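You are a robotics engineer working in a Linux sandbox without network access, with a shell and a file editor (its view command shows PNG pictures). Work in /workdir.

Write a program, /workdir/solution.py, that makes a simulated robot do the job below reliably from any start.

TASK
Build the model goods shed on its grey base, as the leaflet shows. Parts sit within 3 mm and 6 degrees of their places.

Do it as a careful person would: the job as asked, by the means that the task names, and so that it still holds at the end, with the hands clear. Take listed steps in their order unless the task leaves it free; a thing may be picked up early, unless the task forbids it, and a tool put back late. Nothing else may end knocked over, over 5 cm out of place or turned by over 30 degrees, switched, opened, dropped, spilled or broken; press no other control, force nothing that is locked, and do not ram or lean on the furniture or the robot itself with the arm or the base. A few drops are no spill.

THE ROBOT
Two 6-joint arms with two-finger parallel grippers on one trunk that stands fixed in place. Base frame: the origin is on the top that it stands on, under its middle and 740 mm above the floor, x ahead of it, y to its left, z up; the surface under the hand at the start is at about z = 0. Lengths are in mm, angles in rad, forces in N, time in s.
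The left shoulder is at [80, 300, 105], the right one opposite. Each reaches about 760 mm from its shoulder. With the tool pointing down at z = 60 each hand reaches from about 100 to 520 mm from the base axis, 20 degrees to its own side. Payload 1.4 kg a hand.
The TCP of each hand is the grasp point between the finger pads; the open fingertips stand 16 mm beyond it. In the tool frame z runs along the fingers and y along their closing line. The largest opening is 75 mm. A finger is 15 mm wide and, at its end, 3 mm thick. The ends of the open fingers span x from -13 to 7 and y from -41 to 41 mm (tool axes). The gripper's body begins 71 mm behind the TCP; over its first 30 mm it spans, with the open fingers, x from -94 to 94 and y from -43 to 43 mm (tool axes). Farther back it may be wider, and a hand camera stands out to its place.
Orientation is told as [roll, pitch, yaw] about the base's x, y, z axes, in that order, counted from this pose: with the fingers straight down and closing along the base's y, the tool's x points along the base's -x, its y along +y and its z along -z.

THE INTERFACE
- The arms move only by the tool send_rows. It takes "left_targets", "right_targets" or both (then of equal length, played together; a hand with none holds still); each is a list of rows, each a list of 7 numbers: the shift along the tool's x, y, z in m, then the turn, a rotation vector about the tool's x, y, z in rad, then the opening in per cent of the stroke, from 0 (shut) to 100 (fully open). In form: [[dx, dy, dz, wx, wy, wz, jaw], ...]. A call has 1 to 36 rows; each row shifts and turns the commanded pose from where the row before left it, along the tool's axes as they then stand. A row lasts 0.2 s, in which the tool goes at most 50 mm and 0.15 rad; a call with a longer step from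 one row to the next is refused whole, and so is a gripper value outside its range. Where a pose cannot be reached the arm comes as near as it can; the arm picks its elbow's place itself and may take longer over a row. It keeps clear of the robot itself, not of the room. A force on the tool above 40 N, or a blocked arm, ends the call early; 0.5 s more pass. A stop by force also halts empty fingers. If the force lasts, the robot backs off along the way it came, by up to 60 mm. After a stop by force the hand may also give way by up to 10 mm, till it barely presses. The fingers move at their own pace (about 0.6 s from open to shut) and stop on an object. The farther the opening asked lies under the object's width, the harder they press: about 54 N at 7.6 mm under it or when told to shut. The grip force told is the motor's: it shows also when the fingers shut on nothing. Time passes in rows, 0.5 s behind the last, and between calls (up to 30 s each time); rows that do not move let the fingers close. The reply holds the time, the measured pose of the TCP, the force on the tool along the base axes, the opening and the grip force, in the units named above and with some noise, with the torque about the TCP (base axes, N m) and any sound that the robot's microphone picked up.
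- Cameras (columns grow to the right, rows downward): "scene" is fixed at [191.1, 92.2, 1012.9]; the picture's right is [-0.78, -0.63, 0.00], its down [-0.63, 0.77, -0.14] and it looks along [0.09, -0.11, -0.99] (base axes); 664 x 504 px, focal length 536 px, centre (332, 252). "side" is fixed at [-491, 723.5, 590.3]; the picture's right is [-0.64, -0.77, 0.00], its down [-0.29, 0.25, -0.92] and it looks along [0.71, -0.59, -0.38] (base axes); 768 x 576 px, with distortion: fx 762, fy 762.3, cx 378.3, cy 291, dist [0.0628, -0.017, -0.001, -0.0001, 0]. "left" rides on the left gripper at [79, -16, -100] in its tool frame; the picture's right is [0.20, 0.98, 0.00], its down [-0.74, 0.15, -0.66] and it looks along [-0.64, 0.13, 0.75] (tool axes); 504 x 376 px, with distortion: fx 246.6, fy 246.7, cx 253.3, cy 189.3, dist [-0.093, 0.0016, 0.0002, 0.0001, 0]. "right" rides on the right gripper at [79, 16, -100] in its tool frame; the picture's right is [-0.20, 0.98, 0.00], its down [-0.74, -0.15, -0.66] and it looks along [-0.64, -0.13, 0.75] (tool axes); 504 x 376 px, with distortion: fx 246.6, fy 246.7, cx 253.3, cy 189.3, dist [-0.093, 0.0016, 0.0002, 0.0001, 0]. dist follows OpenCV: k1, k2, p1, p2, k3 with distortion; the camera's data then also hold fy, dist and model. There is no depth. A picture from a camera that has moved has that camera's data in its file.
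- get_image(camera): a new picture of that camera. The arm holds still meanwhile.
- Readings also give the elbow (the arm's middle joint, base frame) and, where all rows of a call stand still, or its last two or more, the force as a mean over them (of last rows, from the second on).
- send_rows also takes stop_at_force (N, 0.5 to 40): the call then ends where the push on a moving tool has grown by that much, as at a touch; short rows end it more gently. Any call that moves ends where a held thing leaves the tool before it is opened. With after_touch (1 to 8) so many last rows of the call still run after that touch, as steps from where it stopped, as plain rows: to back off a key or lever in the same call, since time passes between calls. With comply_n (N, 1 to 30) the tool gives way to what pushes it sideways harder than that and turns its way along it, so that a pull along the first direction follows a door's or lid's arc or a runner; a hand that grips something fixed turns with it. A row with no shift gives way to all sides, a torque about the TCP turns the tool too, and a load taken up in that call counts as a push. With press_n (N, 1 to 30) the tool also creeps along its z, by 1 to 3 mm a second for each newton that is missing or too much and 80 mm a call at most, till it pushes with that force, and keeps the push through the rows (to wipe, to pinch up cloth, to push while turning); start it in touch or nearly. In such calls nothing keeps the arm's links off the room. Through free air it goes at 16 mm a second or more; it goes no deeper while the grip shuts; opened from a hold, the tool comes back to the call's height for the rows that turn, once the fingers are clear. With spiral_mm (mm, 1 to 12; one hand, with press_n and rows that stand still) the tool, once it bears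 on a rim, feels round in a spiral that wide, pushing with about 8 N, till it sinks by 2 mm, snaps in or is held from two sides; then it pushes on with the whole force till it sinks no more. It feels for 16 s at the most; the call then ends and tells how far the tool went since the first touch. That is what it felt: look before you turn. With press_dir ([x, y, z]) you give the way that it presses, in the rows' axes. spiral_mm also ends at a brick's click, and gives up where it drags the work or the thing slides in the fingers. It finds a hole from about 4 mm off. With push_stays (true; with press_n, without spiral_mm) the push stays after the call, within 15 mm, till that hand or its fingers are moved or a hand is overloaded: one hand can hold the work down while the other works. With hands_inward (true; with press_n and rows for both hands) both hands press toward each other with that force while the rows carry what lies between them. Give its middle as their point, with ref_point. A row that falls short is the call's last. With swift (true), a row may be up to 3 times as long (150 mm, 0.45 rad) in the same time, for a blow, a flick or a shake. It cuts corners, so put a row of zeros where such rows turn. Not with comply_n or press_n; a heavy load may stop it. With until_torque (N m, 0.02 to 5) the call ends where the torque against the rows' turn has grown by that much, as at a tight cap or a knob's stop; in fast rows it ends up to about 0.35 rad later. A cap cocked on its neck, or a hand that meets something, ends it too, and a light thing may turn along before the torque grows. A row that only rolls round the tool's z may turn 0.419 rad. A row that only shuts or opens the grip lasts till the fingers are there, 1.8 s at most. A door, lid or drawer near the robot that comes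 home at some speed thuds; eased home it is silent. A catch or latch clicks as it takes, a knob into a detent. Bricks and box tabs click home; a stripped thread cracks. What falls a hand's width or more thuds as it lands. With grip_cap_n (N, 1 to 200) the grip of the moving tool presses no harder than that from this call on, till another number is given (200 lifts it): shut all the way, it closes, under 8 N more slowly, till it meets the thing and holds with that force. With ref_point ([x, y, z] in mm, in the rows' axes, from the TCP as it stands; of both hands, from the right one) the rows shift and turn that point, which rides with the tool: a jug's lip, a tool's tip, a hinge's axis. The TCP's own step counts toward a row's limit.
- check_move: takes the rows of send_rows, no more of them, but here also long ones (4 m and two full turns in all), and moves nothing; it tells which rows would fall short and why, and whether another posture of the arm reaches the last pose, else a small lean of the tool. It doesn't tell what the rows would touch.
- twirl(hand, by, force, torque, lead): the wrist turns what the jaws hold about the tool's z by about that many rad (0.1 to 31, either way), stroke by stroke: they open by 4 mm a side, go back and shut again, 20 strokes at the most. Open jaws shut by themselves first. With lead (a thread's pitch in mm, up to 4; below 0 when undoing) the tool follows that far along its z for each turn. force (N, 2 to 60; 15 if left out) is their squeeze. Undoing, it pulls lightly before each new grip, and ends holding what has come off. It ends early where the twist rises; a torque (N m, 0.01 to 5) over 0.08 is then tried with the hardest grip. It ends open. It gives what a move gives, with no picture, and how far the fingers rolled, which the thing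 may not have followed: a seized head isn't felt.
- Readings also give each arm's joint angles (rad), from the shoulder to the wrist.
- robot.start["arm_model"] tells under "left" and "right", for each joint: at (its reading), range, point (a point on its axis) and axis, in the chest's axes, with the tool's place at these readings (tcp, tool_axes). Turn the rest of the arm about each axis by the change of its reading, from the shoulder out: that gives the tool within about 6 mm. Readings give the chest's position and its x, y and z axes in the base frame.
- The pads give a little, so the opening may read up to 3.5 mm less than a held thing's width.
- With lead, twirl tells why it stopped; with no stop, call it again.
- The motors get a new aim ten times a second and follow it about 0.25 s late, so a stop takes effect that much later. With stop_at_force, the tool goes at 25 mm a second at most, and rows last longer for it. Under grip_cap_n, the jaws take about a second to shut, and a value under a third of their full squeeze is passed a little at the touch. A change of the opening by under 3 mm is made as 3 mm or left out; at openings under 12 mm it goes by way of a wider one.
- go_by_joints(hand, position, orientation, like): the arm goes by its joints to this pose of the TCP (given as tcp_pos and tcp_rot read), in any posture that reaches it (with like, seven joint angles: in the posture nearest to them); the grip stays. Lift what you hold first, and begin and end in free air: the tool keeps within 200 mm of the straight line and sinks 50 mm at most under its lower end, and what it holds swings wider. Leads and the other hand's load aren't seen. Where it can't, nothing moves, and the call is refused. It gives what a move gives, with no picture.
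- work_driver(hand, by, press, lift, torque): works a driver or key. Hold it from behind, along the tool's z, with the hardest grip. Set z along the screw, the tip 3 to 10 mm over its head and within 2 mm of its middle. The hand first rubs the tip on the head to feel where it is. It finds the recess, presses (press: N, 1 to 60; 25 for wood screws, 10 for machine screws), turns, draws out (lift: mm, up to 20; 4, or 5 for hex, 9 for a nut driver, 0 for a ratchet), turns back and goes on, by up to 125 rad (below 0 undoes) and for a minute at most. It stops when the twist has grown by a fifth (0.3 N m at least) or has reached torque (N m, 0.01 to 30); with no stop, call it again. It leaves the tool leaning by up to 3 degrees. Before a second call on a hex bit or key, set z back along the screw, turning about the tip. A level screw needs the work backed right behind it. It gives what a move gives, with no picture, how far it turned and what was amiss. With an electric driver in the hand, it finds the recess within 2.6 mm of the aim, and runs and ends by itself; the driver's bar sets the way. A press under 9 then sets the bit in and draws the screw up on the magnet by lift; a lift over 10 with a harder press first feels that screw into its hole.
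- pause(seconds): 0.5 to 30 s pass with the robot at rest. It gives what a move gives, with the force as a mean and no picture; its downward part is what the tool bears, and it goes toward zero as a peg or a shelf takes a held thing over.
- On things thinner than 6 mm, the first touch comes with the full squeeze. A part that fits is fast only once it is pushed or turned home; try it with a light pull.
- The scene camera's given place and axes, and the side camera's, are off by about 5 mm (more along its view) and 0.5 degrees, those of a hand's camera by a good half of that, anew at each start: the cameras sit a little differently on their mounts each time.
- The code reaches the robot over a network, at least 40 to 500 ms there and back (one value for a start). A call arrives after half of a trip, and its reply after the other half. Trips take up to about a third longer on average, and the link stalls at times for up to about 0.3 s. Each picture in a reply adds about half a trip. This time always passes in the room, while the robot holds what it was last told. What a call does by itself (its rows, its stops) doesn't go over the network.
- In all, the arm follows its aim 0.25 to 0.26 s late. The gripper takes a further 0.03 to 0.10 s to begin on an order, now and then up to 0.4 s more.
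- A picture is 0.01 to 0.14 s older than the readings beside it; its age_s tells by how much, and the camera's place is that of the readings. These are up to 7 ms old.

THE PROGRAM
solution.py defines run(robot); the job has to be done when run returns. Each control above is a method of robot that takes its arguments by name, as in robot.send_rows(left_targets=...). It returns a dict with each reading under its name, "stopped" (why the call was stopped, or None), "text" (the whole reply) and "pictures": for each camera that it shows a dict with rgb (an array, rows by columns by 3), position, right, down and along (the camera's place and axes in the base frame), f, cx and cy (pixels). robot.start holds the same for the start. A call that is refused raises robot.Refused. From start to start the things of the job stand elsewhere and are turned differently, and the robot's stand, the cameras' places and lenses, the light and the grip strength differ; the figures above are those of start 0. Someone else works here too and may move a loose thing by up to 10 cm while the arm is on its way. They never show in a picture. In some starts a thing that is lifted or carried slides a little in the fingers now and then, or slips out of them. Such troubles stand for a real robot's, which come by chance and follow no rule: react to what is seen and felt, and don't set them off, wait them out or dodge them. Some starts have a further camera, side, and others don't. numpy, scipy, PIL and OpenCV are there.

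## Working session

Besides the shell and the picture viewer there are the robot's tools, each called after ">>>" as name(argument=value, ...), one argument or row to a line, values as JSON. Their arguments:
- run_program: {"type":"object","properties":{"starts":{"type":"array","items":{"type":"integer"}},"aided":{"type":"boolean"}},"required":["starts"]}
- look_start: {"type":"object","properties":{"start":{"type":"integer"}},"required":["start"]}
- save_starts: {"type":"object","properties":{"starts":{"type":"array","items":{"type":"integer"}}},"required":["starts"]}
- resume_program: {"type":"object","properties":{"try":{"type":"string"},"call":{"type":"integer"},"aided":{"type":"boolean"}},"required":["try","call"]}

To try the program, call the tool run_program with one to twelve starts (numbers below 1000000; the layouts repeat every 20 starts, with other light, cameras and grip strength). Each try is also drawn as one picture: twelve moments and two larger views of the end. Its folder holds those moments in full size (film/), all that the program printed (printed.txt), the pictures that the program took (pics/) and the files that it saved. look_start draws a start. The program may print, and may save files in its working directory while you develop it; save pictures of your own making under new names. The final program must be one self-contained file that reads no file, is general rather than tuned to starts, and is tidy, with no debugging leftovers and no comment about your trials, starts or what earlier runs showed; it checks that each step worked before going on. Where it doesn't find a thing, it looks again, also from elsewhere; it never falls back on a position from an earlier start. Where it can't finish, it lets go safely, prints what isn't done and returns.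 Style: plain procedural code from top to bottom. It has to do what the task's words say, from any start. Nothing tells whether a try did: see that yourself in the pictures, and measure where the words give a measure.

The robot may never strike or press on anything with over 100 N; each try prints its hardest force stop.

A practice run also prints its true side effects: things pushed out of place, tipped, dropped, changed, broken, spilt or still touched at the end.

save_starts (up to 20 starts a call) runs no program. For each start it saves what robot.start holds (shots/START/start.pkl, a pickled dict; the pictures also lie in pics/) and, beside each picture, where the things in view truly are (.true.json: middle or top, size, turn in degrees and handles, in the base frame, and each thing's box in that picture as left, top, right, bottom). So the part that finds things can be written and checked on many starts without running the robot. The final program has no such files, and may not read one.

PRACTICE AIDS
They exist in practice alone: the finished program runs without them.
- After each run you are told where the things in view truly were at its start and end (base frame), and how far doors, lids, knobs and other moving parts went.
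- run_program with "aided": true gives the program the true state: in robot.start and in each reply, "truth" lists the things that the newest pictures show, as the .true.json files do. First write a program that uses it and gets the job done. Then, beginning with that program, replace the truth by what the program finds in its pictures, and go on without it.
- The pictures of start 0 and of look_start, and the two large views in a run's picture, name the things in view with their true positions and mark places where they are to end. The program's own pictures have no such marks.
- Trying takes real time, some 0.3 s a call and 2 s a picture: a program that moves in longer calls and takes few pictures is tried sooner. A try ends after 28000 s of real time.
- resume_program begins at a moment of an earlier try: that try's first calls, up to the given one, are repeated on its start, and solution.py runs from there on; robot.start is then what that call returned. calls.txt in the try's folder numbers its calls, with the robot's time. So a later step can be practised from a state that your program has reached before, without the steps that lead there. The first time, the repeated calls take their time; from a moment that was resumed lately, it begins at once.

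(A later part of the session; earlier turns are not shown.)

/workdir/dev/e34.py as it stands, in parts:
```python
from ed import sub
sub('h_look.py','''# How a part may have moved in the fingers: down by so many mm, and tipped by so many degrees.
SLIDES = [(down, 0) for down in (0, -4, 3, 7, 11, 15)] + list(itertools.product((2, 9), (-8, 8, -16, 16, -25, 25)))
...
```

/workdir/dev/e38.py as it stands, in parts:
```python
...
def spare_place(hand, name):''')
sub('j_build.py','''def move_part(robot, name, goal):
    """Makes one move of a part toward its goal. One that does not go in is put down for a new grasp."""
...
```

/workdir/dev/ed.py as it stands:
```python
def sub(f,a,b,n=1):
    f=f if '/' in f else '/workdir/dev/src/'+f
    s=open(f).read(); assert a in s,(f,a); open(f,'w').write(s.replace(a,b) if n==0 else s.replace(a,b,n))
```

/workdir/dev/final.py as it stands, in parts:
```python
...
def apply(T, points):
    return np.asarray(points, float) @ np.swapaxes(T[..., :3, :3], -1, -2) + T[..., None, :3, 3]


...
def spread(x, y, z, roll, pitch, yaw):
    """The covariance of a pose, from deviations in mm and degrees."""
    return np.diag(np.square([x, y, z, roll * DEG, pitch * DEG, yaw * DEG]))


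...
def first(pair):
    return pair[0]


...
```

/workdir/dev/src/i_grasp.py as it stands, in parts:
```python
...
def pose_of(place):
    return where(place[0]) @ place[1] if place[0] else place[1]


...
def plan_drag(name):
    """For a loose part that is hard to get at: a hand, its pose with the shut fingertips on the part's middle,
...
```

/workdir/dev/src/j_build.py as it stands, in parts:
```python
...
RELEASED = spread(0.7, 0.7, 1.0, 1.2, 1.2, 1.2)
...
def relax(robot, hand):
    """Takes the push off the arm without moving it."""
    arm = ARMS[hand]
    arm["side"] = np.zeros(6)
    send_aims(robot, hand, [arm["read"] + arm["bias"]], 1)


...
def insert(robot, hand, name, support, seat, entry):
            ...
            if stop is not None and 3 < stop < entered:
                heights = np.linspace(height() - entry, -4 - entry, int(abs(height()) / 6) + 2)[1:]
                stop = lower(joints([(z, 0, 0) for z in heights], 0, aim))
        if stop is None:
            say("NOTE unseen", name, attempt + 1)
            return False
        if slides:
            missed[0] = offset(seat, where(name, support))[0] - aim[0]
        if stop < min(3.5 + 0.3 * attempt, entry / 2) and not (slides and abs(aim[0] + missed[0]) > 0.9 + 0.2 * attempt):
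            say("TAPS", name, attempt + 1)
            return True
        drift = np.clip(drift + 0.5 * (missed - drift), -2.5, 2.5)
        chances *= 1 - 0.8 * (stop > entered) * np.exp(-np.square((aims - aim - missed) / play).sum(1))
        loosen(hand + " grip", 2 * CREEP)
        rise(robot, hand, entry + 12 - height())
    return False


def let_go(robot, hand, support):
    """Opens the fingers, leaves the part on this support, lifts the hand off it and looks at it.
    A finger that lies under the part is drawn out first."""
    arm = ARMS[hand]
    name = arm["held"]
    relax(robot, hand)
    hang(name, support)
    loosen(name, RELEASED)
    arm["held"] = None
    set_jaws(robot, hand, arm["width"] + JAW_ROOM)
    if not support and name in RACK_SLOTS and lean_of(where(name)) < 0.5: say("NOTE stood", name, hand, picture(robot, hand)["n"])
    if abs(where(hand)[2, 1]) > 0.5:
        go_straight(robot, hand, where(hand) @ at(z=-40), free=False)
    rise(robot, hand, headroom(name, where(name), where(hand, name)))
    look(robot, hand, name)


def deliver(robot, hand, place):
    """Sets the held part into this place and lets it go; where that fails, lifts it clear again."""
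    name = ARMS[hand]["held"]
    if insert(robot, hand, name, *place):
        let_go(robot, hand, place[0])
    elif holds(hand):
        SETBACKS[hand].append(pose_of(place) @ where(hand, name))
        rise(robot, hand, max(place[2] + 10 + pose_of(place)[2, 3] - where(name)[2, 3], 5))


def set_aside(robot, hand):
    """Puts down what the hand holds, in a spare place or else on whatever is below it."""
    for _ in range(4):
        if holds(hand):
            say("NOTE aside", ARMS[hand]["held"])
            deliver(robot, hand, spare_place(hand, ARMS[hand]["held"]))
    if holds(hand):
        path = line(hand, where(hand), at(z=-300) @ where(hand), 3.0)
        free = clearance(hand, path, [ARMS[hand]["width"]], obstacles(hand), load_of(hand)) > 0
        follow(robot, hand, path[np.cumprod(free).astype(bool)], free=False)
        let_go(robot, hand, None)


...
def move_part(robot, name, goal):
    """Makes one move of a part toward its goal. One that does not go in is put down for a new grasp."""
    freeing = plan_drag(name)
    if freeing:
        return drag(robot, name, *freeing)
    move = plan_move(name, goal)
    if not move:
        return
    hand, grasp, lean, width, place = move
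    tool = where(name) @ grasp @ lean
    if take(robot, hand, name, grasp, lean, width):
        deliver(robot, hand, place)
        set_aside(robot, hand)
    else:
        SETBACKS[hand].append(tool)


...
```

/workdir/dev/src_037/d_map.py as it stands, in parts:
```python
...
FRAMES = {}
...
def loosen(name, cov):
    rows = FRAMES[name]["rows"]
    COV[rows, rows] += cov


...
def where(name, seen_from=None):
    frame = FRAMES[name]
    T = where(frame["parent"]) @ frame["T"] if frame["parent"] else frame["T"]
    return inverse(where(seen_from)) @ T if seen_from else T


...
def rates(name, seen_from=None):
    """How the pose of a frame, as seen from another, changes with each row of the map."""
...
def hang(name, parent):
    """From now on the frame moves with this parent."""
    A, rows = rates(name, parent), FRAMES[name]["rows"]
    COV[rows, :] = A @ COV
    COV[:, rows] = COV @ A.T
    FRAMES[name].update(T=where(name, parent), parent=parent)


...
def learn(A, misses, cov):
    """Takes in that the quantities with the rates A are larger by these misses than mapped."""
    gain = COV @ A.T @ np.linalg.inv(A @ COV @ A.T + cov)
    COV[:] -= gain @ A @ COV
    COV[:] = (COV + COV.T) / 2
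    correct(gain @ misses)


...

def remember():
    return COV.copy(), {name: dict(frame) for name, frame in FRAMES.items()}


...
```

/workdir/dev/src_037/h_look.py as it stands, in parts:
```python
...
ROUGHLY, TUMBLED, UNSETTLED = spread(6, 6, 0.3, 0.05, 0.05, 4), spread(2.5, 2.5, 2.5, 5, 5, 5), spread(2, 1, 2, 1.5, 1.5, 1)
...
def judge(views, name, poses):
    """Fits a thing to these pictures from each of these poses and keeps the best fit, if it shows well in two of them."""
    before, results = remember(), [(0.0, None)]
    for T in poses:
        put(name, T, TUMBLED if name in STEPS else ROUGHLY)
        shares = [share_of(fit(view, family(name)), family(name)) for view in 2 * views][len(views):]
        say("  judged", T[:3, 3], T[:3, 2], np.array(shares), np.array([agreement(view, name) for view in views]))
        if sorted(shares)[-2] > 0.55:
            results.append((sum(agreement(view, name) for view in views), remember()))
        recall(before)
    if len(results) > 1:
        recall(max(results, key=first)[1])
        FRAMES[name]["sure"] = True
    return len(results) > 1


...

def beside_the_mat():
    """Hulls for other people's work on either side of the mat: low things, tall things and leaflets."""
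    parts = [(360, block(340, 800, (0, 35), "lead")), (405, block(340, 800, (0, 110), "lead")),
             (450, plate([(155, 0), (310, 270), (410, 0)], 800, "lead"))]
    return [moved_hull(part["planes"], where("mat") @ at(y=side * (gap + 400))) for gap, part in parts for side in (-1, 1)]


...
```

```bash
cd /workdir/dev; cat dv.py mk.py main_drop.py t70.py sm.sh f.sh res.py ed.py; ls ../runs | tail -30; df -h /workdir | tail -1
```

```text
"""dev harness: the core plus logging, aided map, overlays"""
import glob,pickle,json,sys,time,os
sys.path.insert(0,'/workdir/dev')
for _f in sorted(glob.glob('/workdir/dev/src/[a-z]_*.py')): exec(compile(open(_f).read(),_f,'exec'))
from camu import sheet,start
np.set_printoptions(precision=2,suppress=True,linewidth=200)
KIND={'goods shed base':'base','grooved timber post':'post','door panel':'door','window panel':'window','plain brick panel':'plain','plastered partition':'partition','brick gable':'gable','ridge beam':'beam','slate roof':'roof'}
def truth_of(s): return json.load(open(f'/workdir/shots/{s%20}/pics/000_scene.true.json'))['things']
def aided_map(truth,leaf=((470,257),(507,-143))):
    x,y=truth[1]['centre'][0]+25,truth[1]['centre'][1]-48
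    put('mat',at(x+98,y+225),spread(3,3,.1,.01,.01,.1),form=FORMS['mat'])
    put('post rack',at(x,y),spread(.5,.5,.1,.02,.02,.2),form=FORMS['post rack']);put('wall rack',at(x+45,y+450),spread(2,2,.1,.02,.02,.2),form=FORMS['wall rack'])
    n={}
    for t in truth:
        k=KIND[t['name']];n[k]=n.get(k,0)+1;name=f'{k} {n[k]}' if k in('post','window','gable') else k
        put(name,at(*t['centre'][:2],t['foot_top_z'][0],t['yaw']*DEG),spread(.7,.7,.1,.05,.05,.6) if k in('base','roof','beam') else spread(.6,.6,.1,.2,.2,.6),form=FORMS[k])
    A,B=np.array(leaf,float);u=unit(B-A);m=np.array([-u[1],u[0]])
    FIXTURES['leaflet']=[solid([(*(p+m*d),z) for p in(A-5*u,B+5*u) for d,z in((0,0),(150,262),(250,0))],'lead')['planes']]
LOG=[];_picture=picture;_fit=fit;T0=time.time()
def picture(robot,hand):
    dump();v=_picture(robot,hand);LOG.append(dict(view={**v,'rgb':v['rgb'].astype(np.uint8),'slopes':{}},hand=hand,arms={h:dict(a) for h,a in ARMS.items()},before=small(remember()),fits=[]));v['n']=len(LOG)-1;return v
def small(m): return m[0].astype(np.float32)[:6*len(m[1]),:6*len(m[1])].copy(),{n:{k:v for k,v in f.items() if k not in('form','gain')} for n,f in m[1].items()}
def fit(view,names):
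    t=time.time();r=_fit(view,names)
    if 'n' in view and LOG[view['n']]: LOG[view['n']]['fits'].append((names,r,small(remember())[1]))
    say('  fit',view.get('n'),{k:(int(c),round(float(s),2)) for k,(c,s) in r.items() if c},f'{time.time()-t:.1f}s');return r
OUT=[]
def say(*a):
    OUT.append(' '.join(str(x) for x in a))
    if os.path.basename(os.getcwd())=='dev': print(OUT[-1])
    else: open('say.txt','a').write(f'[{time.time()-T0:.0f}] '+OUT[-1]+'\n')
def dump():
    os.makedirs('L',exist_ok=True)
    for i,l in enumerate(LOG):
        if l is not None: pickle.dump(l,open(f'L/{i:03d}.pkl','wb'))
        if i<len(LOG)-1: LOG[i]=None
class Lazy:
    def __init__(s,d): s.f=sorted(glob.glob(d+'/L/*.pkl'))
    def __len__(s): return len(s.f)
    def __getitem__(s,i): return pickle.load(open(s.f[i],'rb'))
def rundir(n,s=''): return sorted(glob.glob(f'/workdir/runs/{n:03d}_*{s}'))[0]
def runlog(n,s=''): return Lazy(rundir(n,s))
def form_of(n): return FINGERS[int(n.split()[-1])] if 'finger' in n else FORMS.get(kind_of(n))
def load(l,k=None):
    """sets the map to before a logged picture (k None) or after its k-th fit"""
    cov,fr=l['before'];fr=fr if k is None or not l['fits'] else l['fits'][k][2]
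    FRAMES.clear();COV[:]=0;COV[:len(cov),:len(cov)]=cov;ARMS.clear();ARMS.update({h:dict(a) for h,a in l['arms'].items()})
    for n,f in fr.items(): FRAMES[n]={**f,'form':form_of(n),'gain':np.eye(len(COV))[f['rows']]}
    for h in HANDS: place_arm(h)
    return {**l['view'],'rgb':l['view']['rgb'].astype(np.float32),'slopes':{}}
def overlay(view,names,s=2,crop=None,gam=0.7):
    im=(255*(view['rgb']/255)**gam).astype(np.uint8);im=cv2.resize(im,None,fx=s,fy=s,interpolation=cv2.INTER_CUBIC)
    e=expected_edges(view,names) if names else {'index':[]}
    if len(e['index']):
        px,_=edge_pixels(view,e);m,w=measure(view,e,px,2.5)
        for p,a,b in zip(px,m,w): cv2.circle(im,tuple(int(round(v*16)) for v in (p+.5)*s-.5),14,(0,255,0) if abs(a)<1 and b>.3 else (255,255,0) if b>.3 else (255,0,255),-1,cv2.LINE_AA,4)
    return im if crop is None else im[int(crop[2]*s):int(crop[3]*s),int(crop[0]*s):int(crop[1]*s)]
def show(n,idx,s=1.5,cols=3,crop=(52,452,0,260),names=None,k=-1,st='',out='a'):
    L=runlog(n,st) if isinstance(n,int) else n;ims=[]
    for i in idx:
        v=load(L[i],k);ims.append(overlay(v,[x for x in things() if 'finger' not in x or L[i]['hand'] in x] if names is None else names,s,crop))
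    sheet(ims,cols,f'/workdir/v/{out}.png',1,list(idx))
def rect(view,T,ax,ra,rb,off,s=8,gam=0.6,grid=10):
    """view of the plane of thing pose T (camera axes) spanned by axes ax=(a,b); b is up"""
    a=np.arange(ra[0],ra[1],1/s);b=np.arange(rb[1],rb[0],-1/s);A,B=np.meshgrid(a,b);P=np.full((A.size,3),float(off));P[:,ax[0]]=A.ravel();P[:,ax[1]]=B.ravel()
    m=project(view,apply(T,P)).astype(np.float32).reshape(*A.shape,2)
    im=(255*(np.clip(cv2.remap(view['rgb'],m[...,0],m[...,1],cv2.INTER_CUBIC),0,255)/255.)**gam).astype(np.uint8)
    for x in range(-200,201,grid):
        for y in range(-200,201,grid): cv2.circle(im,(int((x-ra[0])*s),int((rb[1]-y)*s)),2 if x==0 or y==0 else 1,(0,255,255),-1)
    return im
def six(x): return np.r_[x[:3],x[3:]/DEG].round(2)
def begin(robot,layout):
    enter_arms(robot.start);enter_fixtures(robot.start['pictures']['scene']['position']);aided_map(truth_of(layout))
    for h in HANDS:
        confirm(make_view(h+' camera',robot.start['pictures'][h]),[f'{h} finger -1',f'{h} finger 1'],0.3);set_aim(robot,h)
        say(h,'mount',six(offset(ARMS[h]['mount'],FRAMES[h+' camera']['T'])))
def report(layout):
    tr={KIND[t['name']]:t for t in truth_of(layout)};P=np.array(truth_of(layout)[1]['centre'][:2])+(25,-48)
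    d=where('post rack')[:2,3]-P
    say('rack off',d.round(1),round(yaw_of(where('post rack'))/DEG,1),'wall',(where('wall rack','post rack')[:2,3]).round(1),'mat',where('mat','post rack')[:2,3].round(1),'leaflet',(where('leaflet')[:2,3]-where('mat')[:2,3]).round())
    W=at(*P)@inverse(where('post rack'))
    for n in('base','roof','beam'):
        T=W@where(n);say(' ',n,FRAMES[n]['sure'],(T[:2,3]-tr[n]['centre'][:2]).round(1),round(T[2,3],1),round((yaw_of(T)/DEG-tr[n]['yaw']+180)%360-180,1))
    say(' ',*[f"{n} {FRAMES[n]['sure']} {(W@where(n))[:3,3].round()} {yaw_of(where(n))/DEG:.0f}" for n in('chimney','barrel','vent','pot')])
def layout_here(): return int(os.getcwd().split('start')[-1])%20
def wrap(name,show=lambda r:r):
    f=globals()[name]
    def g(*a,**k):
        t=time.time();r=f(*a,**k);say(name,*[x for x in a if isinstance(x,str)],'->',show(r),f'{time.time()-t:.1f}s');return r
    globals()[name]=g
wrap('seek');wrap('spot');wrap('inspect');wrap('locate');wrap('pass_through');wrap('route',lambda r:r is not None);wrap('viewpoint',lambda r:r and r[0])
SEEN=set()
def checkpoint(robot,name,done=()):
    """state for resume_program: the number of the last call is in calls.txt at this clock"""
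    if name in SEEN: say('NOTE recheck',name,FRAMES[name]['sure'],six(offset(nearest_seat(name),where(name,STEPS[name][0]))));return
    SEEN.add(name)
    tag=list(STEPS).index(name) if name in STEPS else name
    r=robot.pause(seconds=0.5);say('CHECKPOINT',tag,'clock',r['clock'])
    [v.update(slopes={}) for v in FIRST_VIEWS.values()];pickle.dump((remember()[0],{n:{k:v for k,v in f.items() if k not in('form',)} for n,f in FRAMES.items()},ARMS,FIXTURES,FIRST_VIEWS if tag==0 else {},set(done)),open(f'ck_{tag}.pkl','wb'))
def restore(path):
    cov,fr,arms,fx,ln,done=pickle.load(open(path,'rb'));FIRST_VIEWS.update(pickle.load(open(os.path.dirname(path)+'/ck_0.pkl','rb'))[4]);FRAMES.clear();COV[:]=cov;ARMS.clear();ARMS.update(arms);FIXTURES.clear();FIXTURES.update(fx)
    for n,f in fr.items(): FRAMES[n]={**f,'form':form_of(n)}
    return done
wrap('gauge');wrap('take');wrap('insert');wrap('build_step');wrap('plan_move',lambda r:r is not None)
def closeups(L,items,name,z=10,r=32,s=6,cols=6,names=None,out='a'):
    """items: picture numbers or (number, fit index); a plain and an overlaid crop round a thing"""
    ims=[];lab=[]
    for it in items:
        i,k=it if isinstance(it,tuple) else (it,-1)
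        v=load(L[i],k);p=project(v,apply(where(name,v['camera']),[(0,0,z)]))[0].astype(int).clip(r,v['size']-r);c=(p[0]-r,p[0]+r,p[1]-r,p[1]+r)
        ims+=[overlay(v,[],s,c),overlay(v,names or [name],s,c)];lab+=[it]*2
    sheet(ims,cols,f'/workdir/v/{out}.png',1,lab)
def pics(n,st,t0,t1):
    import re
    return sorted({int(m[2]) for l in open(rundir(n,st)+'/say.txt') if (m:=re.match(r'\[(\d+)\]   fit (\d+)',l)) and t0<=int(m[1])<=t1})
"""strips the dev lines from src and writes final.py"""
import glob,re
out=[]
for f in sorted(glob.glob('/workdir/dev/src/[a-z]_*.py')):
    for l in open(f).read().splitlines():
        if re.search(r'\bsay\(|\bcheckpoint\(|# dev$',l): continue
        out.append(l)
s='\n'.join(out)+'\n';compile(s,'final','exec');open('/workdir/dev/final.py','w').write(s);print(len(out),'lines')
import sys; sys.path.insert(0,'/workdir/dev')
from dv import *
import dv
RESUME=None
NDROPS=3
ARMED=[]
class Dropper:
    """opens the jaws once on the way"""
    def __init__(s,r): s.r=r;s.rng=np.random.default_rng(int(os.getcwd().split('start')[-1]))
    def __getattr__(s,k): return getattr(s.r,k)
    def send_rows(s,**k):
        for h in HANDS:
            rows=k.get(h+'_targets')
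            if rows and ARMS[h]['held'] in ARMED and len(rows)>=12 and sys._getframe(3).f_code.co_name=='pass_through':
                    ARMED.remove(ARMS[h]['held']);j=int(s.rng.integers(1,max(len(rows)-6,2)));rows=rows[:j+2];say('NOTE DROP TEST',ARMS[h]['held'],j)
                    for r in rows[j:]: r[6]=min(100,(ARMS[h]['width']+14)/.75)
                    r=s.r.send_rows(**{h+'_targets':rows+[[0]*6+[rows[-1][6]]]*2+[[0]*7]*5});r['stopped']='test';return r
        return s.r.send_rows(**k)
def run(robot):
  robot=Dropper(robot);names=list(STEPS)
  p=np.array([{'post':.3,'roof':4,'beam':2,'window':.7,'gable':1}.get(kind_of(n),1) for n in names])
  ARMED[:]=[str(n) for n in robot.rng.choice(names,NDROPS,replace=False,p=p/p.sum())];say('NOTE will drop',ARMED)
  try:
    if RESUME: ARMED.clear();restore(RESUME[0]);build(robot);[park(robot,h) for h in HANDS];print(undone())
    else: dv.run(robot)
    picture(robot,'scene')
    for n in ('chimney','vent','barrel','pot'):
        if FRAMES[n]['sure']: say('END',n,six(offset(nearest_seat(n),where(n,STEPS[n][0]))))
  finally: dump()
from dv import *
def scene_at(n,st,t0):
    """the overview taken after log time t0: loads the map and returns the view and its number"""
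    d=rundir(n,st);FIRST_VIEWS.update(pickle.load(open(d+'/ck_0.pkl','rb'))[4]);FIXTURES.update(pickle.load(open(d+'/ck_0.pkl','rb'))[3])
    L=runlog(n,st);i=max(pics(n,st,0,t0))
    while not (L[i]['hand']=='scene' and L[i-1]['hand']=='scene'): i+=1
    a=load(L[i-1]);v=load(L[i])
    class R: pass
    import dv;old=dv.fixed_view;dv.fixed_view=lambda r,h:v
    o=overview(None,a);dv.fixed_view=old
    return o,i,L
if __name__=='__main__':
    ims=[]
    for st,t,name in (('20009',700,'window 1'),('20015',657,'gable 1')):
        v,i,L=scene_at(40,st,t);last=where(name);c=clue(v,name)
        p=project(v,apply(inverse(where('scene camera')),[last[:3,3]*(1,1,.3)]))[0].astype(int);r=75
        sl=np.s_[max(p[1]-r,0):p[1]+r,max(p[0]-r,0):p[0]+r];up=lambda im:cv2.resize(np.clip(im,0,255).astype(np.uint8),(450,450),interpolation=cv2.INTER_NEAREST)
        ims+=[up(v['rgb'][sl]),up(FIRST_VIEWS['scene']['rgb'][sl]),up(np.dstack([128+200*c['better'][PAINT_NAMES.index(k)][sl] for k in ('brick','cream','pane')]))]
        print(i,last[:3,3])
        ims+=[cv2.resize(L[i+1]['view']['rgb'],(603,450))]
    sheet(ims,4,'/workdir/v/a.png',1)
#!/bin/bash
for d in /workdir/runs/$1*; do echo "== $d $(tail -1 $d/say.txt | cut -c1-8)"; grep -e TAPS $d/say.txt | sed 's/.*TAPS //; s/ \([0-9]*\)$/:\1/' | tr '\n' ',' ; echo; grep -e 'False' -e 'NOTE' $d/say.txt | cut -c1-130 | head -${2:-14}; tail -2 $d/printed.txt 2>/dev/null; done
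f () { grep -v -e '  fit' -e 'grip shares' -e ' route .*True' -e 'pass_through.*True' -e 'plan_move' -e viewpoint -e ' approach ' -e ' opening ' -e '  way ' -e '  share ' -e ' judged ' -e 'spot .*True' -e 'inspect .*True' $1/say.txt | awk -F'[][]' -v a=${2:-0} -v b=${3:-99999} '$2>=a && $2<=b' | sed 's/  */ /g; s/\] \[[^]]*\] grip/] grip/; s/array//g' | cut -c1-${4:-150}; }
"""python res.py RUN K [START]: sets solution.py to resume there and prints the call"""
import sys,glob,re
d=sorted(glob.glob(f'/workdir/runs/{int(sys.argv[1]):03d}_*'+(sys.argv[3] if len(sys.argv)>3 else '')))[0];k=sys.argv[2]
clock=re.findall(rf'CHECKPOINT {k} clock ([\d.]+)',open(d+'/say.txt').read())[-1]
calls=[l.split() for l in open(d+'/calls.txt') if 'pause' in l];c=min(calls,key=lambda l:abs(float(l[1])-float(clock)))
s=open('/workdir/solution.py').read();open('/workdir/solution.py','w').write(re.sub(r'RESUME=.*',f"RESUME=('{d}/ck_{k}.pkl',{k})",s,count=1));print(d,c,clock)
def sub(f,a,b,n=1):
    f=f if '/' in f else '/workdir/dev/src/'+f
    s=open(f).read(); assert a in s,(f,a); open(f,'w').write(s.replace(a,b) if n==0 else s.replace(a,b,n))
031_start2046
032_start2011
032_start2012
032_start2014
032_start2015
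032_start2016
032_start2017
032_start2018
032_start2019
032_start2026
032_start2033
033_start2011
034_start2011
035_start2011
036_start2011
037_start3008
037_start3011
038_start3008
039_start3008
040_start20000
040_start20002
040_start20003
040_start20004
040_start20005
040_start20007
040_start20009
040_start20010
040_start20014
040_start20015
041_start10
/dev/vda        252G   14G   68G  18% /
```

```bash
cd /workdir; cat dev/src/e_vision.py; ls runs/041_start10; tail -3 runs/041_start10/say.txt
```

```text
# ---------------------------------------------------------------- pictures and rays

POINT_DOUBT, LINE_DOUBT = 0.55, 0.2  # pixels
TONE_AXES = np.array([[0.58, 0.58, 0.58], [2.13, -2.13, 0], [1.23, 1.23, -2.46]], np.float32).T
GAMMA = 1.7  # on this scale of brightness a blurred edge is steepest where it truly lies
MODEL_DOUBT = spread(0.08, 0.08, 0.08, 0.05, 0.05, 0.05)


def camera_pose(picture):
    left, _, right = np.linalg.svd(np.c_[picture["right"], picture["down"], picture["along"]])
    return pose(left @ right, picture["position"])


def make_view(name, picture):
    rgb = picture["rgb"].astype(np.float32)
    return {"camera": name, "rgb": rgb, "size": np.array(rgb.shape[1::-1]), "slopes": {},
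            "focal": np.array([picture["f"], picture.get("fy", picture["f"])]),
            "centre": np.array([picture["cx"], picture["cy"]]),
            "dist": np.array(picture.get("dist", np.zeros(5)), float)}


def distort(view, xy):
    k1, k2, p1, p2, k3 = view["dist"]
    x, y = xy[..., 0], xy[..., 1]
    r2 = np.minimum(x * x + y * y, 3.0)
    gain = 1 + r2 * (k1 + r2 * (k2 + r2 * k3))
    return np.stack([x * gain + 2 * p1 * x * y + p2 * (r2 + 2 * x * x),
                     y * gain + 2 * p2 * x * y + p1 * (r2 + 2 * y * y)], -1)


def project(view, points):
    """The pixels of points that are given in the camera's axes."""
    return distort(view, points[..., :2] / np.maximum(points[..., 2:], 1.0)) * view["focal"] + view["centre"]


def rays(view, pixels):
    """The directions, in the camera's axes and with z = 1, of these pixels."""
    wanted = (pixels - view["centre"]) / view["focal"]
    xy = wanted.copy()
    for _ in range(12):
        xy += wanted - distort(view, xy)
    return np.concatenate([xy, np.ones_like(xy[..., :1])], -1)


def cast(C, directions, names):
    """What rays from the camera pose C meet first: depth, index into names, usual colour, and colours in light and in shade."""
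    count = len(directions)
    falling = directions @ C[2, :3]
    depth = np.where(falling < -1e-3, (-0.3 - C[2, 3]) / np.minimum(falling, -1e-3), 1e4)
    owner, paint, upward = np.full(count, -1), np.zeros(count, int), np.ones(count)
    for index, name in enumerate(names):
        form, T = FRAMES[name]["form"], where(name)
        local = inverse(T) @ C
        origin, ways = local[:3, 3], directions @ local[:3, :3].T + 1e-9
        a, b = (form["low"] - 0.1 - origin) / ways, (form["high"] + 0.1 - origin) / ways
        enter, leave = np.minimum(a, b).max(1), np.maximum(a, b).min(1)
        near = np.flatnonzero((enter < leave) & (leave > 0) & (enter < depth))
        if not len(near):
            continue
        normals = form["planes"][..., :3]
        rate = (ways[near] @ normals.reshape(-1, 3).T).reshape(len(near), *normals.shape[:2]) + 1e-12
        reach = -(normals @ origin + form["planes"][..., 3]) / rate
        entering = np.where(rate < 0, reach, -1e9)
        enter = entering.max(2)
        enter[(enter > np.where(rate > 0, reach, 1e9).min(2)) | (enter < 0)] = 1e9
        first, each = enter.argmin(1), np.arange(len(near))
        hit = enter[each, first] < depth[near]
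        face, chosen = entering[each, first].argmax(1)[hit], near[hit]
        depth[chosen], owner[chosen] = enter[each, first][hit], index
        paint[chosen] = form["paints"][first[hit]]
        upward[chosen] = normals[first[hit], face] @ T[2, :3]
    lit = np.clip(upward * 2, 0, 2).round()[:, None] / 2
    return depth, owner, PAINT_COLOURS[paint, 0] * lit + PAINT_COLOURS[paint, 1] * (1 - lit), PAINT_COLOURS[paint]


def tone(rgb):
    """Colours as brightness and two hues, on a scale where a step is the same in light and shade."""
    return np.log(rgb + 25.0) @ TONE_AXES


def bare_table(points):
    """Whether the table at these points is free of other people's work."""
    if "mat" not in FRAMES:
        return np.ones(len(points), bool)
    ahead, aside, _ = (points - where("mat")[:3, 3]).T
    return ((np.abs(aside) < 350) | (ahead < -175)) & (points[:, 0] > -30) & (points[:, 0] < 800)


def expected_edges(view, names, spacing=3.0):
    """The edge points of these things that the camera should see, with the colours on either side."""
    C, everything = where(view["camera"]), things()
    found = []
    for index, name in enumerate(names):
        strewn, T = FRAMES[name]["form"]["strewn"], inverse(C) @ where(name)
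        seen = apply(T, strewn[:, :3])
        pixels = project(view, seen)
        along = project(view, seen + 0.5 * strewn[:, 3:6] @ T[:3, :3].T) - pixels
        keep = (seen[:, 2] > 15) & (pixels > 3).all(1) & (pixels < view["size"] - 4).all(1)
        keep &= length(along) * seen[:, 2] > 0.08 * view["focal"][0]
        found.append(np.c_[np.full(len(seen), index), strewn[:, :3], seen, pixels, unit(along)[:, ::-1] * (1, -1), strewn[:, 6]][keep])
    found = np.concatenate(found)
    cells = np.c_[found[:, 0], found[:, 7:9] // spacing, found[:, 6] // 4, np.abs(found[:, 9]) // 0.25]
    found = found[np.unique(cells.astype(int) @ [10 ** 11, 10 ** 8, 10 ** 5, 10, 1], return_index=True)[1]]
    found = found[cast(C, found[:, 4:7] / found[:, 6:7], everything)[0] > found[:, 6] - 0.4]
    pixels, across = found[:, 7:9], found[:, 9:11]
    steps = np.array([-2.2, -0.15, 0.15, 2.2])[:, None, None]
    directions = rays(view, (pixels + steps * across).reshape(-1, 2))
    depth, owner, colour, extremes = cast(C, directions, everything)
    unknown = (owner < 0) & (depth > np.tile(found[:, 6], 4) + 80) & ~bare_table(apply(C, directions * depth[:, None]))
    owner, colour, extremes = owner.reshape(4, -1), colour.reshape(4, -1, 3), extremes.reshape(4, -1, 2, 3)
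    jumps = length(np.diff(colour, axis=0))
    own = np.array([everything.index(name) for name in names])[found[:, 0].astype(int)]
    shaded = np.where((owner == own)[..., None], extremes[:, :, 1], colour)
    changes = np.stack([tone(each[2]) - tone(each[1]) for each in (colour, extremes[:, :, 0], shaded)], 1)
    changes = np.where(length(changes)[..., None] > 0.25, changes, changes[:, :1])
    keep = (length(changes[:, 0]) > 0.6) & (jumps[1] > 2.5 * np.maximum(jumps[0], jumps[2])) & (owner[1:3] == own).any(0)
    keep &= ~unknown.reshape(4, -1).any(0)
    _, line, crowd = np.unique(found[keep, 0] * 1e4 + found[keep, 11], return_inverse=True, return_counts=True)
    return {"names": names, "index": found[keep, 0].astype(int), "points": found[keep, 1:4],
            "doubt": np.sqrt(POINT_DOUBT ** 2 + crowd[line] * LINE_DOUBT ** 2),
            "across": across[keep], "changes": changes[keep].astype(np.float32)}


def edge_pixels(view, edges):
    """The pixels of the edge points, and how they move with small nudges of their things."""
    names, each = edges["names"], np.arange(len(edges["index"]))
    T = np.array([where(name, view["camera"]) for name in names])[edges["index"]]
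    seen = apply(T, edges["points"][:, None])[:, 0]
    pixels = project(view, seen)
    shifts = np.stack([(project(view, seen + 0.01 * T[:, :3, k]) - pixels) / 0.01 for k in range(3)], -1)
    moves = np.zeros((len(each), len(names), 2, 6))
    moves[each, edges["index"]] = np.concatenate([shifts, np.cross(edges["points"][:, None], shifts)], -1)
    return pixels, moves.transpose(0, 2, 1, 3).reshape(len(each), 2, 6 * len(names))


def freedom(view, names):
    """How far these things may be off in the picture, as a root of their covariance, and the
    step of the map that goes with each of its columns."""
    A = np.concatenate([rates(name, view["camera"]) for name in names])
    root = np.linalg.cholesky(A @ COV @ A.T + np.kron(np.eye(len(names)), MODEL_DOUBT))
    return A, root, COV @ np.linalg.solve(root, A).T


def sample(image, pixels):
    pixels = pixels.astype(np.float32)
    return cv2.remap(image, pixels[..., 0], pixels[..., 1], cv2.INTER_LINEAR, borderMode=cv2.BORDER_REPLICATE)


def slopes(view, blur):
    """The change of tone along x and y over about four blur widths."""
    if blur not in view["slopes"]:
        soft = cv2.GaussianBlur(tone(view["rgb"]), (0, 0), blur)
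        view["slopes"][blur] = [cv2.Sobel(soft, cv2.CV_32F, dx, 1 - dx, scale=np.hypot(blur, 1.2) * 2.5 / 8) for dx in (1, 0)]
    return view["slopes"][blur]


def likeness(change, wanted):
    """From 0 to 1: how well changes of tone match the wanted ones in direction and size."""
    size = length(wanted)
    along = (change * wanted).sum(-1) / size
    aside = np.maximum((change * change).sum(-1) - along * along, 0)
    return np.clip(along / np.maximum(0.6 * size, 0.36), 0, 1) / (1 + aside / (0.2 + 0.12 * along * along))


def search(view, names):
    """The step of the map, within its doubt, that brings these things roughly onto the picture."""
    edges = expected_edges(view, names, 5.0)
    if len(edges["index"]) < 8:
        return np.zeros(len(COV))
    weights = 1 / np.sqrt(np.bincount(edges["index"])[edges["index"]] + 30.0)
    some = RANDOM.choice(len(weights), min(len(weights), 220), replace=False, p=weights / weights.sum())
    edges = {key: value if key == "names" else value[some] for key, value in edges.items()}
    pixels, moves = edge_pixels(view, edges)
    _, root, steps = freedom(view, names)
    moves = moves.reshape(-1, len(root)) @ root
    _, sizes, axes = np.linalg.svd(moves / np.sqrt(len(pixels)), full_matrices=False)
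    axes, sizes = axes[sizes > 0.25], sizes[sizes > 0.25]
    if not (sizes > 0.8).any():
        return np.zeros(len(COV))
    moves, wanted = moves @ axes.T, edges["changes"][:, 0]
    across = edges["across"].astype(np.float32)
    tries = RANDOM.normal(size=(1200, len(sizes))) * np.where(np.arange(len(sizes)) < 3, 1.3, 0.6)
    tries[0] = 0
    for blur in (4.0, 4.0, 2.5, 2.5, 1.5, 1.5, 1.0):
        if blur > 1.5 and blur > 0.8 * sizes[0]:
            continue
        spots = pixels + (tries @ moves.T).reshape(len(tries), -1, 2)
        dx, dy = slopes(view, blur)
        change = sample(dx, spots) * across[:, :1] + sample(dy, spots) * across[:, 1:]
        score = likeness(change, wanted).mean(1) - 0.004 * (tries ** 2).sum(1)
        best = tries[np.argsort(-score)[:12]]
        tries = np.repeat(best, 30, axis=0)
        tries += RANDOM.normal(size=tries.shape) * np.minimum(0.55 * blur / sizes, 0.6)
        tries[::30] = best
    return steps @ axes.T @ best[0]


def measure(view, edges, pixels, reach):
    """For each edge point, how far across it the picture's own edge lies, and how alike that is."""
    across, steps = edges["across"], np.arange(-reach - 2, reach + 2.1, 0.5)
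    spots = pixels[:, None] + steps[:, None] * across[:, None]
    along = across[:, None, ::-1] * (1, -1)
    line = sum(sample(view["rgb"], spots + k * along) for k in (-1.3, 0, 1.3)) / 3
    tones, line = tone(line), (line / 255) ** GAMMA
    alike = likeness((tones[:, 8:] - tones[:, :-8])[:, None], edges["changes"][:, :, None]).max(1)
    rise, way = line[:, 4:] + line[:, 3:-1] - line[:, 1:-3] - line[:, :-4], unit(line[:, 8:] - line[:, :-8])
    before, middle, after = [(rise[:, k:k + way.shape[1]] * way).sum(2) for k in (1, 2, 3)]
    worth = alike * ((middle >= before) & (middle > after))
    worth *= np.clip(middle / ((middle * alike).max(1, keepdims=True) + 1e-4), 0, 1) ** 0.5
    steps, each = steps[4:-4], np.arange(len(pixels))
    k = (worth * np.exp(-0.5 * (steps / (0.6 * reach)) ** 2)).argmax(1)
    between = 0.5 * (before - after)[each, k] / np.minimum((before - 2 * middle + after)[each, k], -1e-3)
    return steps[k] + 0.5 * np.clip(between, -1, 1), worth[each, k]


def agreement(view, name):
    """From 0 to 1: how closely the edges of a thing lie on the picture's, with short edges weighing as much as long ones."""
    edges = expected_edges(view, [name])
    if len(edges["index"]) < 12:
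        return 0.0
    misses, worth = measure(view, edges, edge_pixels(view, edges)[0], 2.5)
    return np.average(np.minimum(2 * worth, 1) * np.exp(-0.5 * (misses / 0.8) ** 2), weights=edges["doubt"] ** -2)


def fit(view, names):
    """Corrects the map till the edges of these things lie on the picture's.

    Returns, for each thing, how many edge points should show and which share of them does.
    """
    before, done = remember(), search(view, names)
    correct(done)
    for reach, softness in ((5.0, 1.5), (3.5, 0.8), (2.5, 0.5)):
        edges = expected_edges(view, names)
        if not len(edges["index"]):
            recall(before)
            return {name: (0, 0.0) for name in names}
        pixels, moves = edge_pixels(view, edges)
        misses, worth = measure(view, edges, pixels, reach)
        A, root, steps = freedom(view, names)
        moves = np.einsum("nc,nck->nk", edges["across"], moves)
        wanted, moves = misses + moves @ (A @ done), moves @ root
        for width in softness * np.array([3, 2, 1.4, 1, 1]):
            weights = (worth / edges["doubt"] / (1 + (misses / width) ** 2)) ** 2
            known = np.eye(len(root)) + (moves.T * weights) @ moves
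            best = np.linalg.solve(known, moves.T @ (weights * wanted))
            misses = wanted - moves @ best
        correct(steps @ best - done)
        done = steps @ best
    COV[:] -= steps @ (np.eye(len(root)) - np.linalg.inv(known)) @ steps.T
    counts = np.bincount(edges["index"], minlength=len(names))
    shown = np.bincount(edges["index"], (np.abs(misses) < 1.0) & (worth > 0.3), len(names))
    return dict(zip(names, zip(counts, shown / np.maximum(counts, 1))))
calls.txt
chk.pkl
film
film.png
pics
printed.txt
solution.pytail: cannot open 'runs/041_start10/say.txt' for reading: No such file or directory
```

```bash
cd /workdir/dev; . ./f.sh; grep -n "partition" ../runs/040_start20015/say.txt | grep -v fit | head -5; f ../runs/040_start20015 250 420 170 | head -70
```

```text
641:[558]   seated? partition True [ 131.56 -265.85  -13.79   -0.01    0.09  -87.57] [0.38 0.45 0.25 0.22 0.19 0.24]
642:[558] STEP partition left 0.87 tilt 20 lean 0 [ 0.  0. 66.] 5.5 1.0 base [-10.   0.  18.] 0
643:[558] plan_move partition -> True 0.1s
657:[578] take left partition -> True 19.7s
658:[579]   carry partition [34. 30.] -0.7 12
[250] seated? post 1 True [-0.44 -0.14 1.02 -0.17 -0.38 0.03] [1.28 0.34 0.88 0.32 0.89 0.73]
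[250] build_step post 1 -> True 42.1s
[251] CHECKPOINT 1 clock 228.3
[251] seated? post 2 True [-103.44 -291.93 -0.62 0.04 0.02 2.25] [0.47 0.46 0.18 0.17 0.18 0.54]
[251] STEP post 2 right 0.64 tilt 30 lean 0 [ 0. 0. 57.] 16 0.93 base [-78. 40. 5.] 0
[260] grip [-0.95 -0. 0.11 0. -0.39 0. ] [0.78 0.15 0.83 0.3 0.33 0.4 ]
[263] take right post 2 -> True 12.4s
[264] carry post 2 [32. 30.] -1.2 20
[270] seen True [ 0.14 0.67 43.44 0.13 -0.15 -0.21] 43.5 [0.56 0.19 0.32] grip [-1.74 -0.02 0.2 -0.06 -0.58 0.06]
[274] seen True [ 0.24 0.38 14.4 -0.35 0.08 -0.16] 14.5 [0.56 0.15 0.25] grip [-1.61 -0.03 0.16 -0.1 -0.59 0.11]
[279] lowered, by readings [ 0.19 0.19 11.68 0.06 -0.37 0.27] 11.7 [0. 0.] 0 missed [ 0.86 -1.09]
[280] seen True [ 0.17 0.25 11.97 0.11 -0.44 0.33] 12.0 [0.6 0.17 0.26] grip [-1.58 -0.04 0.1 -0.12 -0.6 0.12]
[286] seen True [-1.49 0.33 17.86 -0.2 0.14 0.5 ] 17.9 [0.68 0.16 0.28] grip [-1.52 -0.04 0.08 -0.12 -0.58 0.11]
[290] lowered, by readings [-1.39 1.03 14.12 0.43 -0.32 0. ] 14.2 [-0.43 0.54] 0 missed [-0.7 -0.07]
[292] seen True [-1.17 0.74 13.39 0.26 -0.36 0.09] 13.5 [0.47 0.16 0.26] grip [-1.59 -0.05 0.1 -0.12 -0.72 0.09]
[298] seen True [-2.72 -0.45 16.22 -0.31 0.21 0.05] 16.3 [0.6 0.15 0.28] grip [-1.52 -0.06 0.09 -0.11 -0.66 0.06]
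[302] lowered, by readings [-0.15 0.77 13.19 0.55 -0.57 0.08] 13.4 [0.14 0.31] 0 missed [-0.68 0.44]
[305] seen True [-0.22 0.79 12.55 0.5 -0.55 0.03] 12.7 [0.62 0.16 0.27] grip [-1.5 -0.06 0.03 -0.1 -0.67 0.07]
[311] seen True [-0.47 0.96 19.35 0.04 0.06 0.06] 19.4 [0.69 0.16 0.28] grip [-1.45 -0.06 0.02 -0.09 -0.61 0.05]
[316] lowered, by readings [ 0.53 0.25 12.2 0.27 -0.31 -0.1 ] 12.3 [ 0.41 -0.07] 0 missed [-0.43 0.24]
[318] seen True [ 0.13 0.18 11.87 0.18 -0.21 0.07] 11.9 [0.69 0.17 0.28] grip [-1.41 -0.06 -0.01 -0.08 -0.55 0.05]
[325] seen True [-0.49 0. 15.27 -0.02 0.23 0.09] 15.3 [0.74 0.16 0.28] grip [-1.37 -0.06 -0.03 -0.07 -0.49 0.03]
[329] lowered, by readings [ 0.65 0.31 12.37 0.53 -0.4 0.02] 12.5 [ 0.42 -0.4 ] 0 missed [-0.59 -0.11]
[331] seen True [ 0.59 0.17 11.89 0.51 -0.3 0.03] 12.0 [0.43 0.16 0.27] grip [-1.37 -0.07 -0.03 -0.06 -0.44 0. ]
[337] seen True [ 0.66 -0.8 20.11 0.24 -0.27 -0.01] 20.2 [0.58 0.16 0.29] grip [-1.38 -0.07 -0.08 -0.05 -0.44 -0.02]
[341] lowered, by readings [ 0.75 -0.81 12.67 0.43 -0.24 -0.31] 12.8 [ 0.75 -0.02] 0 missed [ 0.11 -0.48]
[343] seen True [ 0.83 -0.7 12.25 0.31 -0.23 -0.14] 12.3 [0.61 0.17 0.28] grip [-1.36 -0.07 -0.09 -0.04 -0.41 -0.03]
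[349] seen True [-0.11 -1.98 15.38 -0.35 0.29 -0.15] 15.5 [0.69 0.17 0.28] grip [-1.35 -0.07 -0.04 -0.02 -0.38 -0.05]
[353] lowered, by readings [ 0.2 -0.47 2.85 -0.04 0.24 -0.15] 2.9 [0.45 0.48] 0 missed [-0.11 -0.85]
[354] seen True [ 0.04 -0.25 1.97 -0.12 0.16 -0.12] 2.0 [0.73 0.18 0.29] grip [-1.35 -0.07 -0.11 -0.02 -0.4 -0.06]
[354] TAPS post 2 7
[354] insert right post 2 base -> True 91.0s
[359] seated? post 2 True [-0.69 -0.03 0.76 -0.02 -0. -0.05] [1.4 0.3 0.74 0.28 1.08 0.73]
[359] build_step post 2 -> True 108.7s
[360] CHECKPOINT 2 clock 335.7
[360] seated? post 3 True [ -21.05 -271.88 -0.73 0.04 -0.05 2.25] [0.73 0.61 0.22 0.17 0.17 0.58]
[360] STEP post 3 right 0.97 tilt 10 lean 0 [ 0. 0. 57.] 16 0.98 base [-10. -40. 5.] 0
[371] grip [-0.17 -0. 0.62 0. 0.12 -0. ] [0.79 0.15 0.73 0.3 0.32 0.4 ]
[374] take right post 3 -> True 14.4s
[375] carry post 3 [35. 30.] -1.2 0
[383] seen True [-2.97 -1.65 42.81 -0.24 0.59 -0.43] 42.9 [0.2 0.38 0.4 ] grip [-0.52 -0.08 0.47 0.29 -0.04 -0.14]
[388] seen True [-0.28 -0.31 17.92 0.02 0.26 -0.21] 18.0 [0.17 0.37 0.39] grip [-0.55 -0.08 0.5 0.32 -0.1 -0.15]
[392] lowered, by readings [ 0.28 -0.13 11.19 -0.22 -0.02 0.46] 11.2 [0. 0.] 0 missed [-0.26 0.53]
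[394] seen True [ 0.4 -0.22 11.96 -0.24 -0.13 0.41] 12.0 [0.16 0.43 0.4 ] grip [-0.54 -0.08 0.54 0.32 -0.1 -0.17]
[401] seen True [-0.04 -0.15 15.76 0.05 0.37 0.21] 15.8 [0.16 0.56 0.45] grip [-0.51 -0.08 0.6 0.31 -0.1 -0.18]
[405] lowered, by readings [-0.72 1.11 12.23 0.25 0.01 -0.01] 12.3 [ 0.13 -0.51] 0 missed [-0.6 0.89]
[407] seen True [-0.75 1.29 13.18 0.22 -0.07 0.15] 13.2 [0.17 0.58 0.43] grip [-0.52 -0.08 0.63 0.3 -0.07 -0.2 ]
[413] seen True [ 0.97 -0.35 18.15 0.1 -0.21 0.09] 18.2 [0.16 0.41 0.46] grip [-0.55 -0.08 0.67 0.31 -0.1 -0.21]
[417] lowered, by readings [ 0.61 0.04 11.92 0.11 -0.1 0.12] 12.0 [ 0.62 -0.82] 0 missed [-0.13 0.24]
[418] seen True [ 0.48 -0.11 11.97 0.09 -0.12 0.11] 12.0 [0.16 0.46 0.45] grip [-0.54 -0.08 0.67 0.28 -0.11 -0.21]
```

```bash
cd /workdir/dev; . ./f.sh; f ../runs/040_start20015 578 660 170 | head -40
```

```text
[578] take left partition -> True 19.7s
[579] carry partition [34. 30.] -0.7 12
[586] seen True [ 0.38 -0.56 92.84 -0.23 5.42 -0.53] 96.2 [0.53 0.25 0.34] grip [-0.01 0.03 0.49 -0.02 0.04 0.05]
[589] seen True [ 0.37 -0.71 65.65 -0.42 5.47 -0.06] 69.1 [0.55 0.18 0.34] grip [ 0.01 0.04 0.47 -0.05 0. 0.05]
[594] lowered, by readings [-0.67 0.66 46.81 0.24 0.23 0.18] 47.0 [0. 0.] 1 missed [0.91 0.59]
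[597] seen True [-0.78 0.66 47.14 0.2 0.38 0.21] 47.4 [0.58 0.17 0.31] grip [ 0.01 0.04 0.45 -0.05 -0. 0.04]
[602] lowered, by readings [-2.2 1.04 10.87 0.88 1.17 0.01] 11.6 [0. 0.] 1 missed [0.91 0.59]
[603] seen True [-2.2 0.86 10.92 0.89 1.09 0.01] 11.6 [0.62 0.16 0.32] grip [ 0. 0.04 0.45 -0.06 0.03 0.04]
[607] lowered, by readings [-1.69 1.14 8.2 0.78 0.92 -0.07] 8.8 [0. 0.] 1 missed [0.91 0.59]
[609] seen True [-2.29 0.89 8.78 0.86 1.06 0.03] 9.5 [0.67 0.15 0.32] grip [ 0.01 0.04 0.46 -0.07 0.05 0.02]
[617] seen True [-0.68 0.56 67.08 -0.16 5.8 -0.23] 70.7 [0.42 0.18 0.38] grip [-0.24 0.05 0.53 -0.1 -0.35 0.04]
[622] lowered, by readings [-1.7 -0.21 47.39 -0.18 0.13 0.02] 47.5 [-0.46 -0.29] 1 missed [-0.19 -0.67]
[624] seen True [-1.7 -0.5 48.11 -0.17 0.3 0.12] 48.3 [0.48 0.17 0.32] grip [-0.25 0.05 0.55 -0.1 -0.35 0.04]
[628] lowered, by readings [-0.41 -0.62 1.27 0.36 0.27 -0.14] 1.5 [-0.46 -0.29] 1 missed [-0.19 -0.67]
[630] seen True [-0.51 -0.35 0.7 0.28 0.27 -0.17] 0.9 [0.54 0.15 0.3 ] grip [-0.23 0.06 0.55 -0.11 -0.33 0.03]
[630] TAPS partition 2
[630] insert left partition base -> True 52.0s
[636] seated? partition True [-0.01 -0.09 0.47 -0.02 -0.03 -0.24] [0.79 0.23 0.46 0.18 0.38 0.22]
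[636] build_step partition -> True 77.3s
[636] NOTE recheck post 3 False [-0.11 0.17 0.41 -0.07 0.03 0.07]
[639] locate post 3 -> True 3.9s
[639] seated? post 3 True [ 0.16 0.33 0.42 -0.07 0.03 -0.03] [0.18 0.33 0.13 0.16 0.11 0.63]
[639] build_step post 3 -> True 3.9s
[640] CHECKPOINT 7 clock 649.6
[640] seated? gable 1 True [ 62.42 -200.69 -13.75 0.04 0.08 -87.81] [0.26 0.32 0.21 0.16 0.14 0.19]
[640] STEP gable 1 left 0.88 tilt 10 lean 0 [-8. 0. 54.] 5.5 0.97 base [-78. 0. 18.] 0
[649] grip [ 0.62 0.01 0.43 -0. -0.12 0. ] [0.75 0.15 0.64 0.3 0.28 0.4 ]
[652] take left gable 1 -> True 11.3s
[652] carry gable 1 [34. 29.] -1.1 20
[652] NOTE DROP TEST gable 1 3
[654] NOTE dropped gable 1 [332.19 271.76 130.2 ] test
[657] seen False [-62.6 202.31 112.18 -6.43 -5.66 92.49] 113.1 [1.38 1.4 1.12] grip [ 0.62 0.01 0.43 -0. -0.12 0. ]
[657] insert left gable 1 base -> False 5.6s
```

```bash
cd /workdir/dev; cat > e1.py <<'E'
from ed import sub
sub('d_map.py','''def remember():''','''def rest(name):
    """Takes in that a loose thing stands on the table, if it is mapped as about doing so."""
    for _ in range(3):
        T, corners = where(name), FRAMES[name]["form"]["outline"]
        heights = apply(T, corners)[:, 2]
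        if heights.min() < 3:
            learn(np.r_[T[2, :3], np.cross(corners[heights.argmin()], T[2, :3])][None] @ rates(name), [0.4 - heights.min()], 0.3)


def remember():''')
sub('j_build.py','''        if stop < min(3.5 + 0.3 * attempt, entry / 2) and not''','''        if stop < np.clip(3.5 + 0.3 * attempt, entry / 4, entry / 2) and not''')
sub('j_build.py','''def let_go(robot, hand, support):
    """Opens the fingers, leaves the part on this support, lifts the hand off it and looks at it.
    A finger that lies under the part is drawn out first."""''','''def let_go(robot, hand, place):
    """Opens the fingers, lets the part sink into this place, lifts the hand off it and looks at it.
    A finger that lies under the part is drawn out first."""''')
sub('j_build.py','''    name = arm["held"]
    relax(robot, hand)
    hang(name, support)
    loosen(name, RELEASED)
''','''    name, support = arm["held"], place[0]
    relax(robot, hand)
    fall = max((where(name) - pose_of(place))[2, 3] - 2, 0) if support else 0
    FRAMES[name]["T"] = FRAMES[name]["T"] @ at(z=-0.8 * fall)
    hang(name, support)
    loosen(name, RELEASED + spread(0, 0, 0.4 * fall, 0, 0, 0) if support else 0.5 * TUMBLED)
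    if not support:
        rest(name)
''')
sub('j_build.py','''        let_go(robot, hand, place[0])''','''        let_go(robot, hand, place)''')
sub('j_build.py','''        let_go(robot, hand, None)''','''        let_go(robot, hand, (None, np.eye(4)))''')
sub('h_look.py','''        FRAMES[name]["sure"] = True
    return len(results) > 1''','''        FRAMES[name]["sure"] = True
        rest(name)
    return len(results) > 1''')
sub('h_look.py','''def beside_the_mat():
    """Hulls for other people's work on either side of the mat: low things, tall things and leaflets."""''','''def beside_the_mat(aside=0.0):
    """Hulls for other people's work on either side of the mat: low things, tall things and leaflets.
    They leave room for a part that lies so far to the left of the mat's middle."""''')
sub('h_look.py','''where("mat") @ at(y=side * (gap + 400)))''','''where("mat") @ at(y=side * (max(gap, side * aside + 30) + 400)))''')
sub('j_build.py','''    freeing = plan_drag(name)
''','''    FIXTURES["unknown"] = beside_the_mat(where(name, "mat")[1, 3])
    freeing = plan_drag(name)
''')
sub('j_build.py','''    if not move:
        return
''','''    if not move:
        FRAMES[name]["sure"] = False
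        return
''')
sub('/workdir/dev/main_drop.py',"j=int(s.rng.integers(1,max(len(rows)-6,2)))","j=int(s.rng.integers(1,max(min(len(rows)-6,27),2)))")
E
PYTHONPATH=. python e1.py; grep -n "rest\b" src/*.py | grep -v "^src/f_arms" ; cat plan.py | head -30
```

```text
src/d_map.py:96:def rest(name):
src/h_look.py:30:    rest = [name for name in names if name not in missed]
src/h_look.py:31:    if missed and share_of(shown, rest) > 0.4:
src/h_look.py:33:        shown = fit(view, rest)
src/h_look.py:34:    if share_of(shown, rest) <= 0.4:
src/h_look.py:39:    return [name for name in rest if share_of(shown, [name]) > 0.4]
src/h_look.py:210:        rest(name)
src/j_build.py:183:        rest(name)
from dv import *
import dv
SC={**pickle.load(open('sca.pkl','rb')),**pickle.load(open('scb.pkl','rb'))}
def world(s):
    FRAMES.clear();COV[:]=0;FIXTURES.clear();enter_arms(start(s));enter_fixtures(start(s)['pictures']['scene']['position']);enter_kit()
    FIRST_VIEWS.update({h:make_view(h+' camera',start(s)['pictures'][h]) for h in HANDS});W=SC[s][0];FRAMES['mat']['T']=W['mat'];middle=W['mat'][:2,3]
    FIXTURES["unknown"]=beside_the_mat()
    for n in ('leaflet','base','roof','beam','chimney','barrel','vent','pot'): put(n,W[n],np.zeros((6,6)),None,FORMS[n])
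if __name__=='__main__':
  W=[0]
  def s2(*a):
    if a[0]=='STEP': W[0]=a[3]
  dv.say=s2
  for s in map(int,sys.argv[1:]) if sys.argv[1:] else range(20):
    world(s);out=[];t=time.time()
    for name,goal in STEPS.items():
        o=''
        for k in range(4):
            m=plan_move(name,goal)
            if not m: o+='*';break
            h,g,ln,wd,pl=m;o+=f"{h[0]}{round(np.arcsin(-(where(name)@g)[2,0])/DEG/10):d}:{min(9,int(W[0]*10))}"
            put(name,pl[1],np.zeros((6,6)),pl[0])
            if pl[0]==goal[0]: break
            o+='>'
        put(name,goal[1],np.zeros((6,6)),goal[0]);out.append(o)
    print('%2d'%s,' '.join(out),round(time.time()-t),flush=True)
  print('  ',' '.join(f'{s[:4]:4}' for s in STEPS))
```

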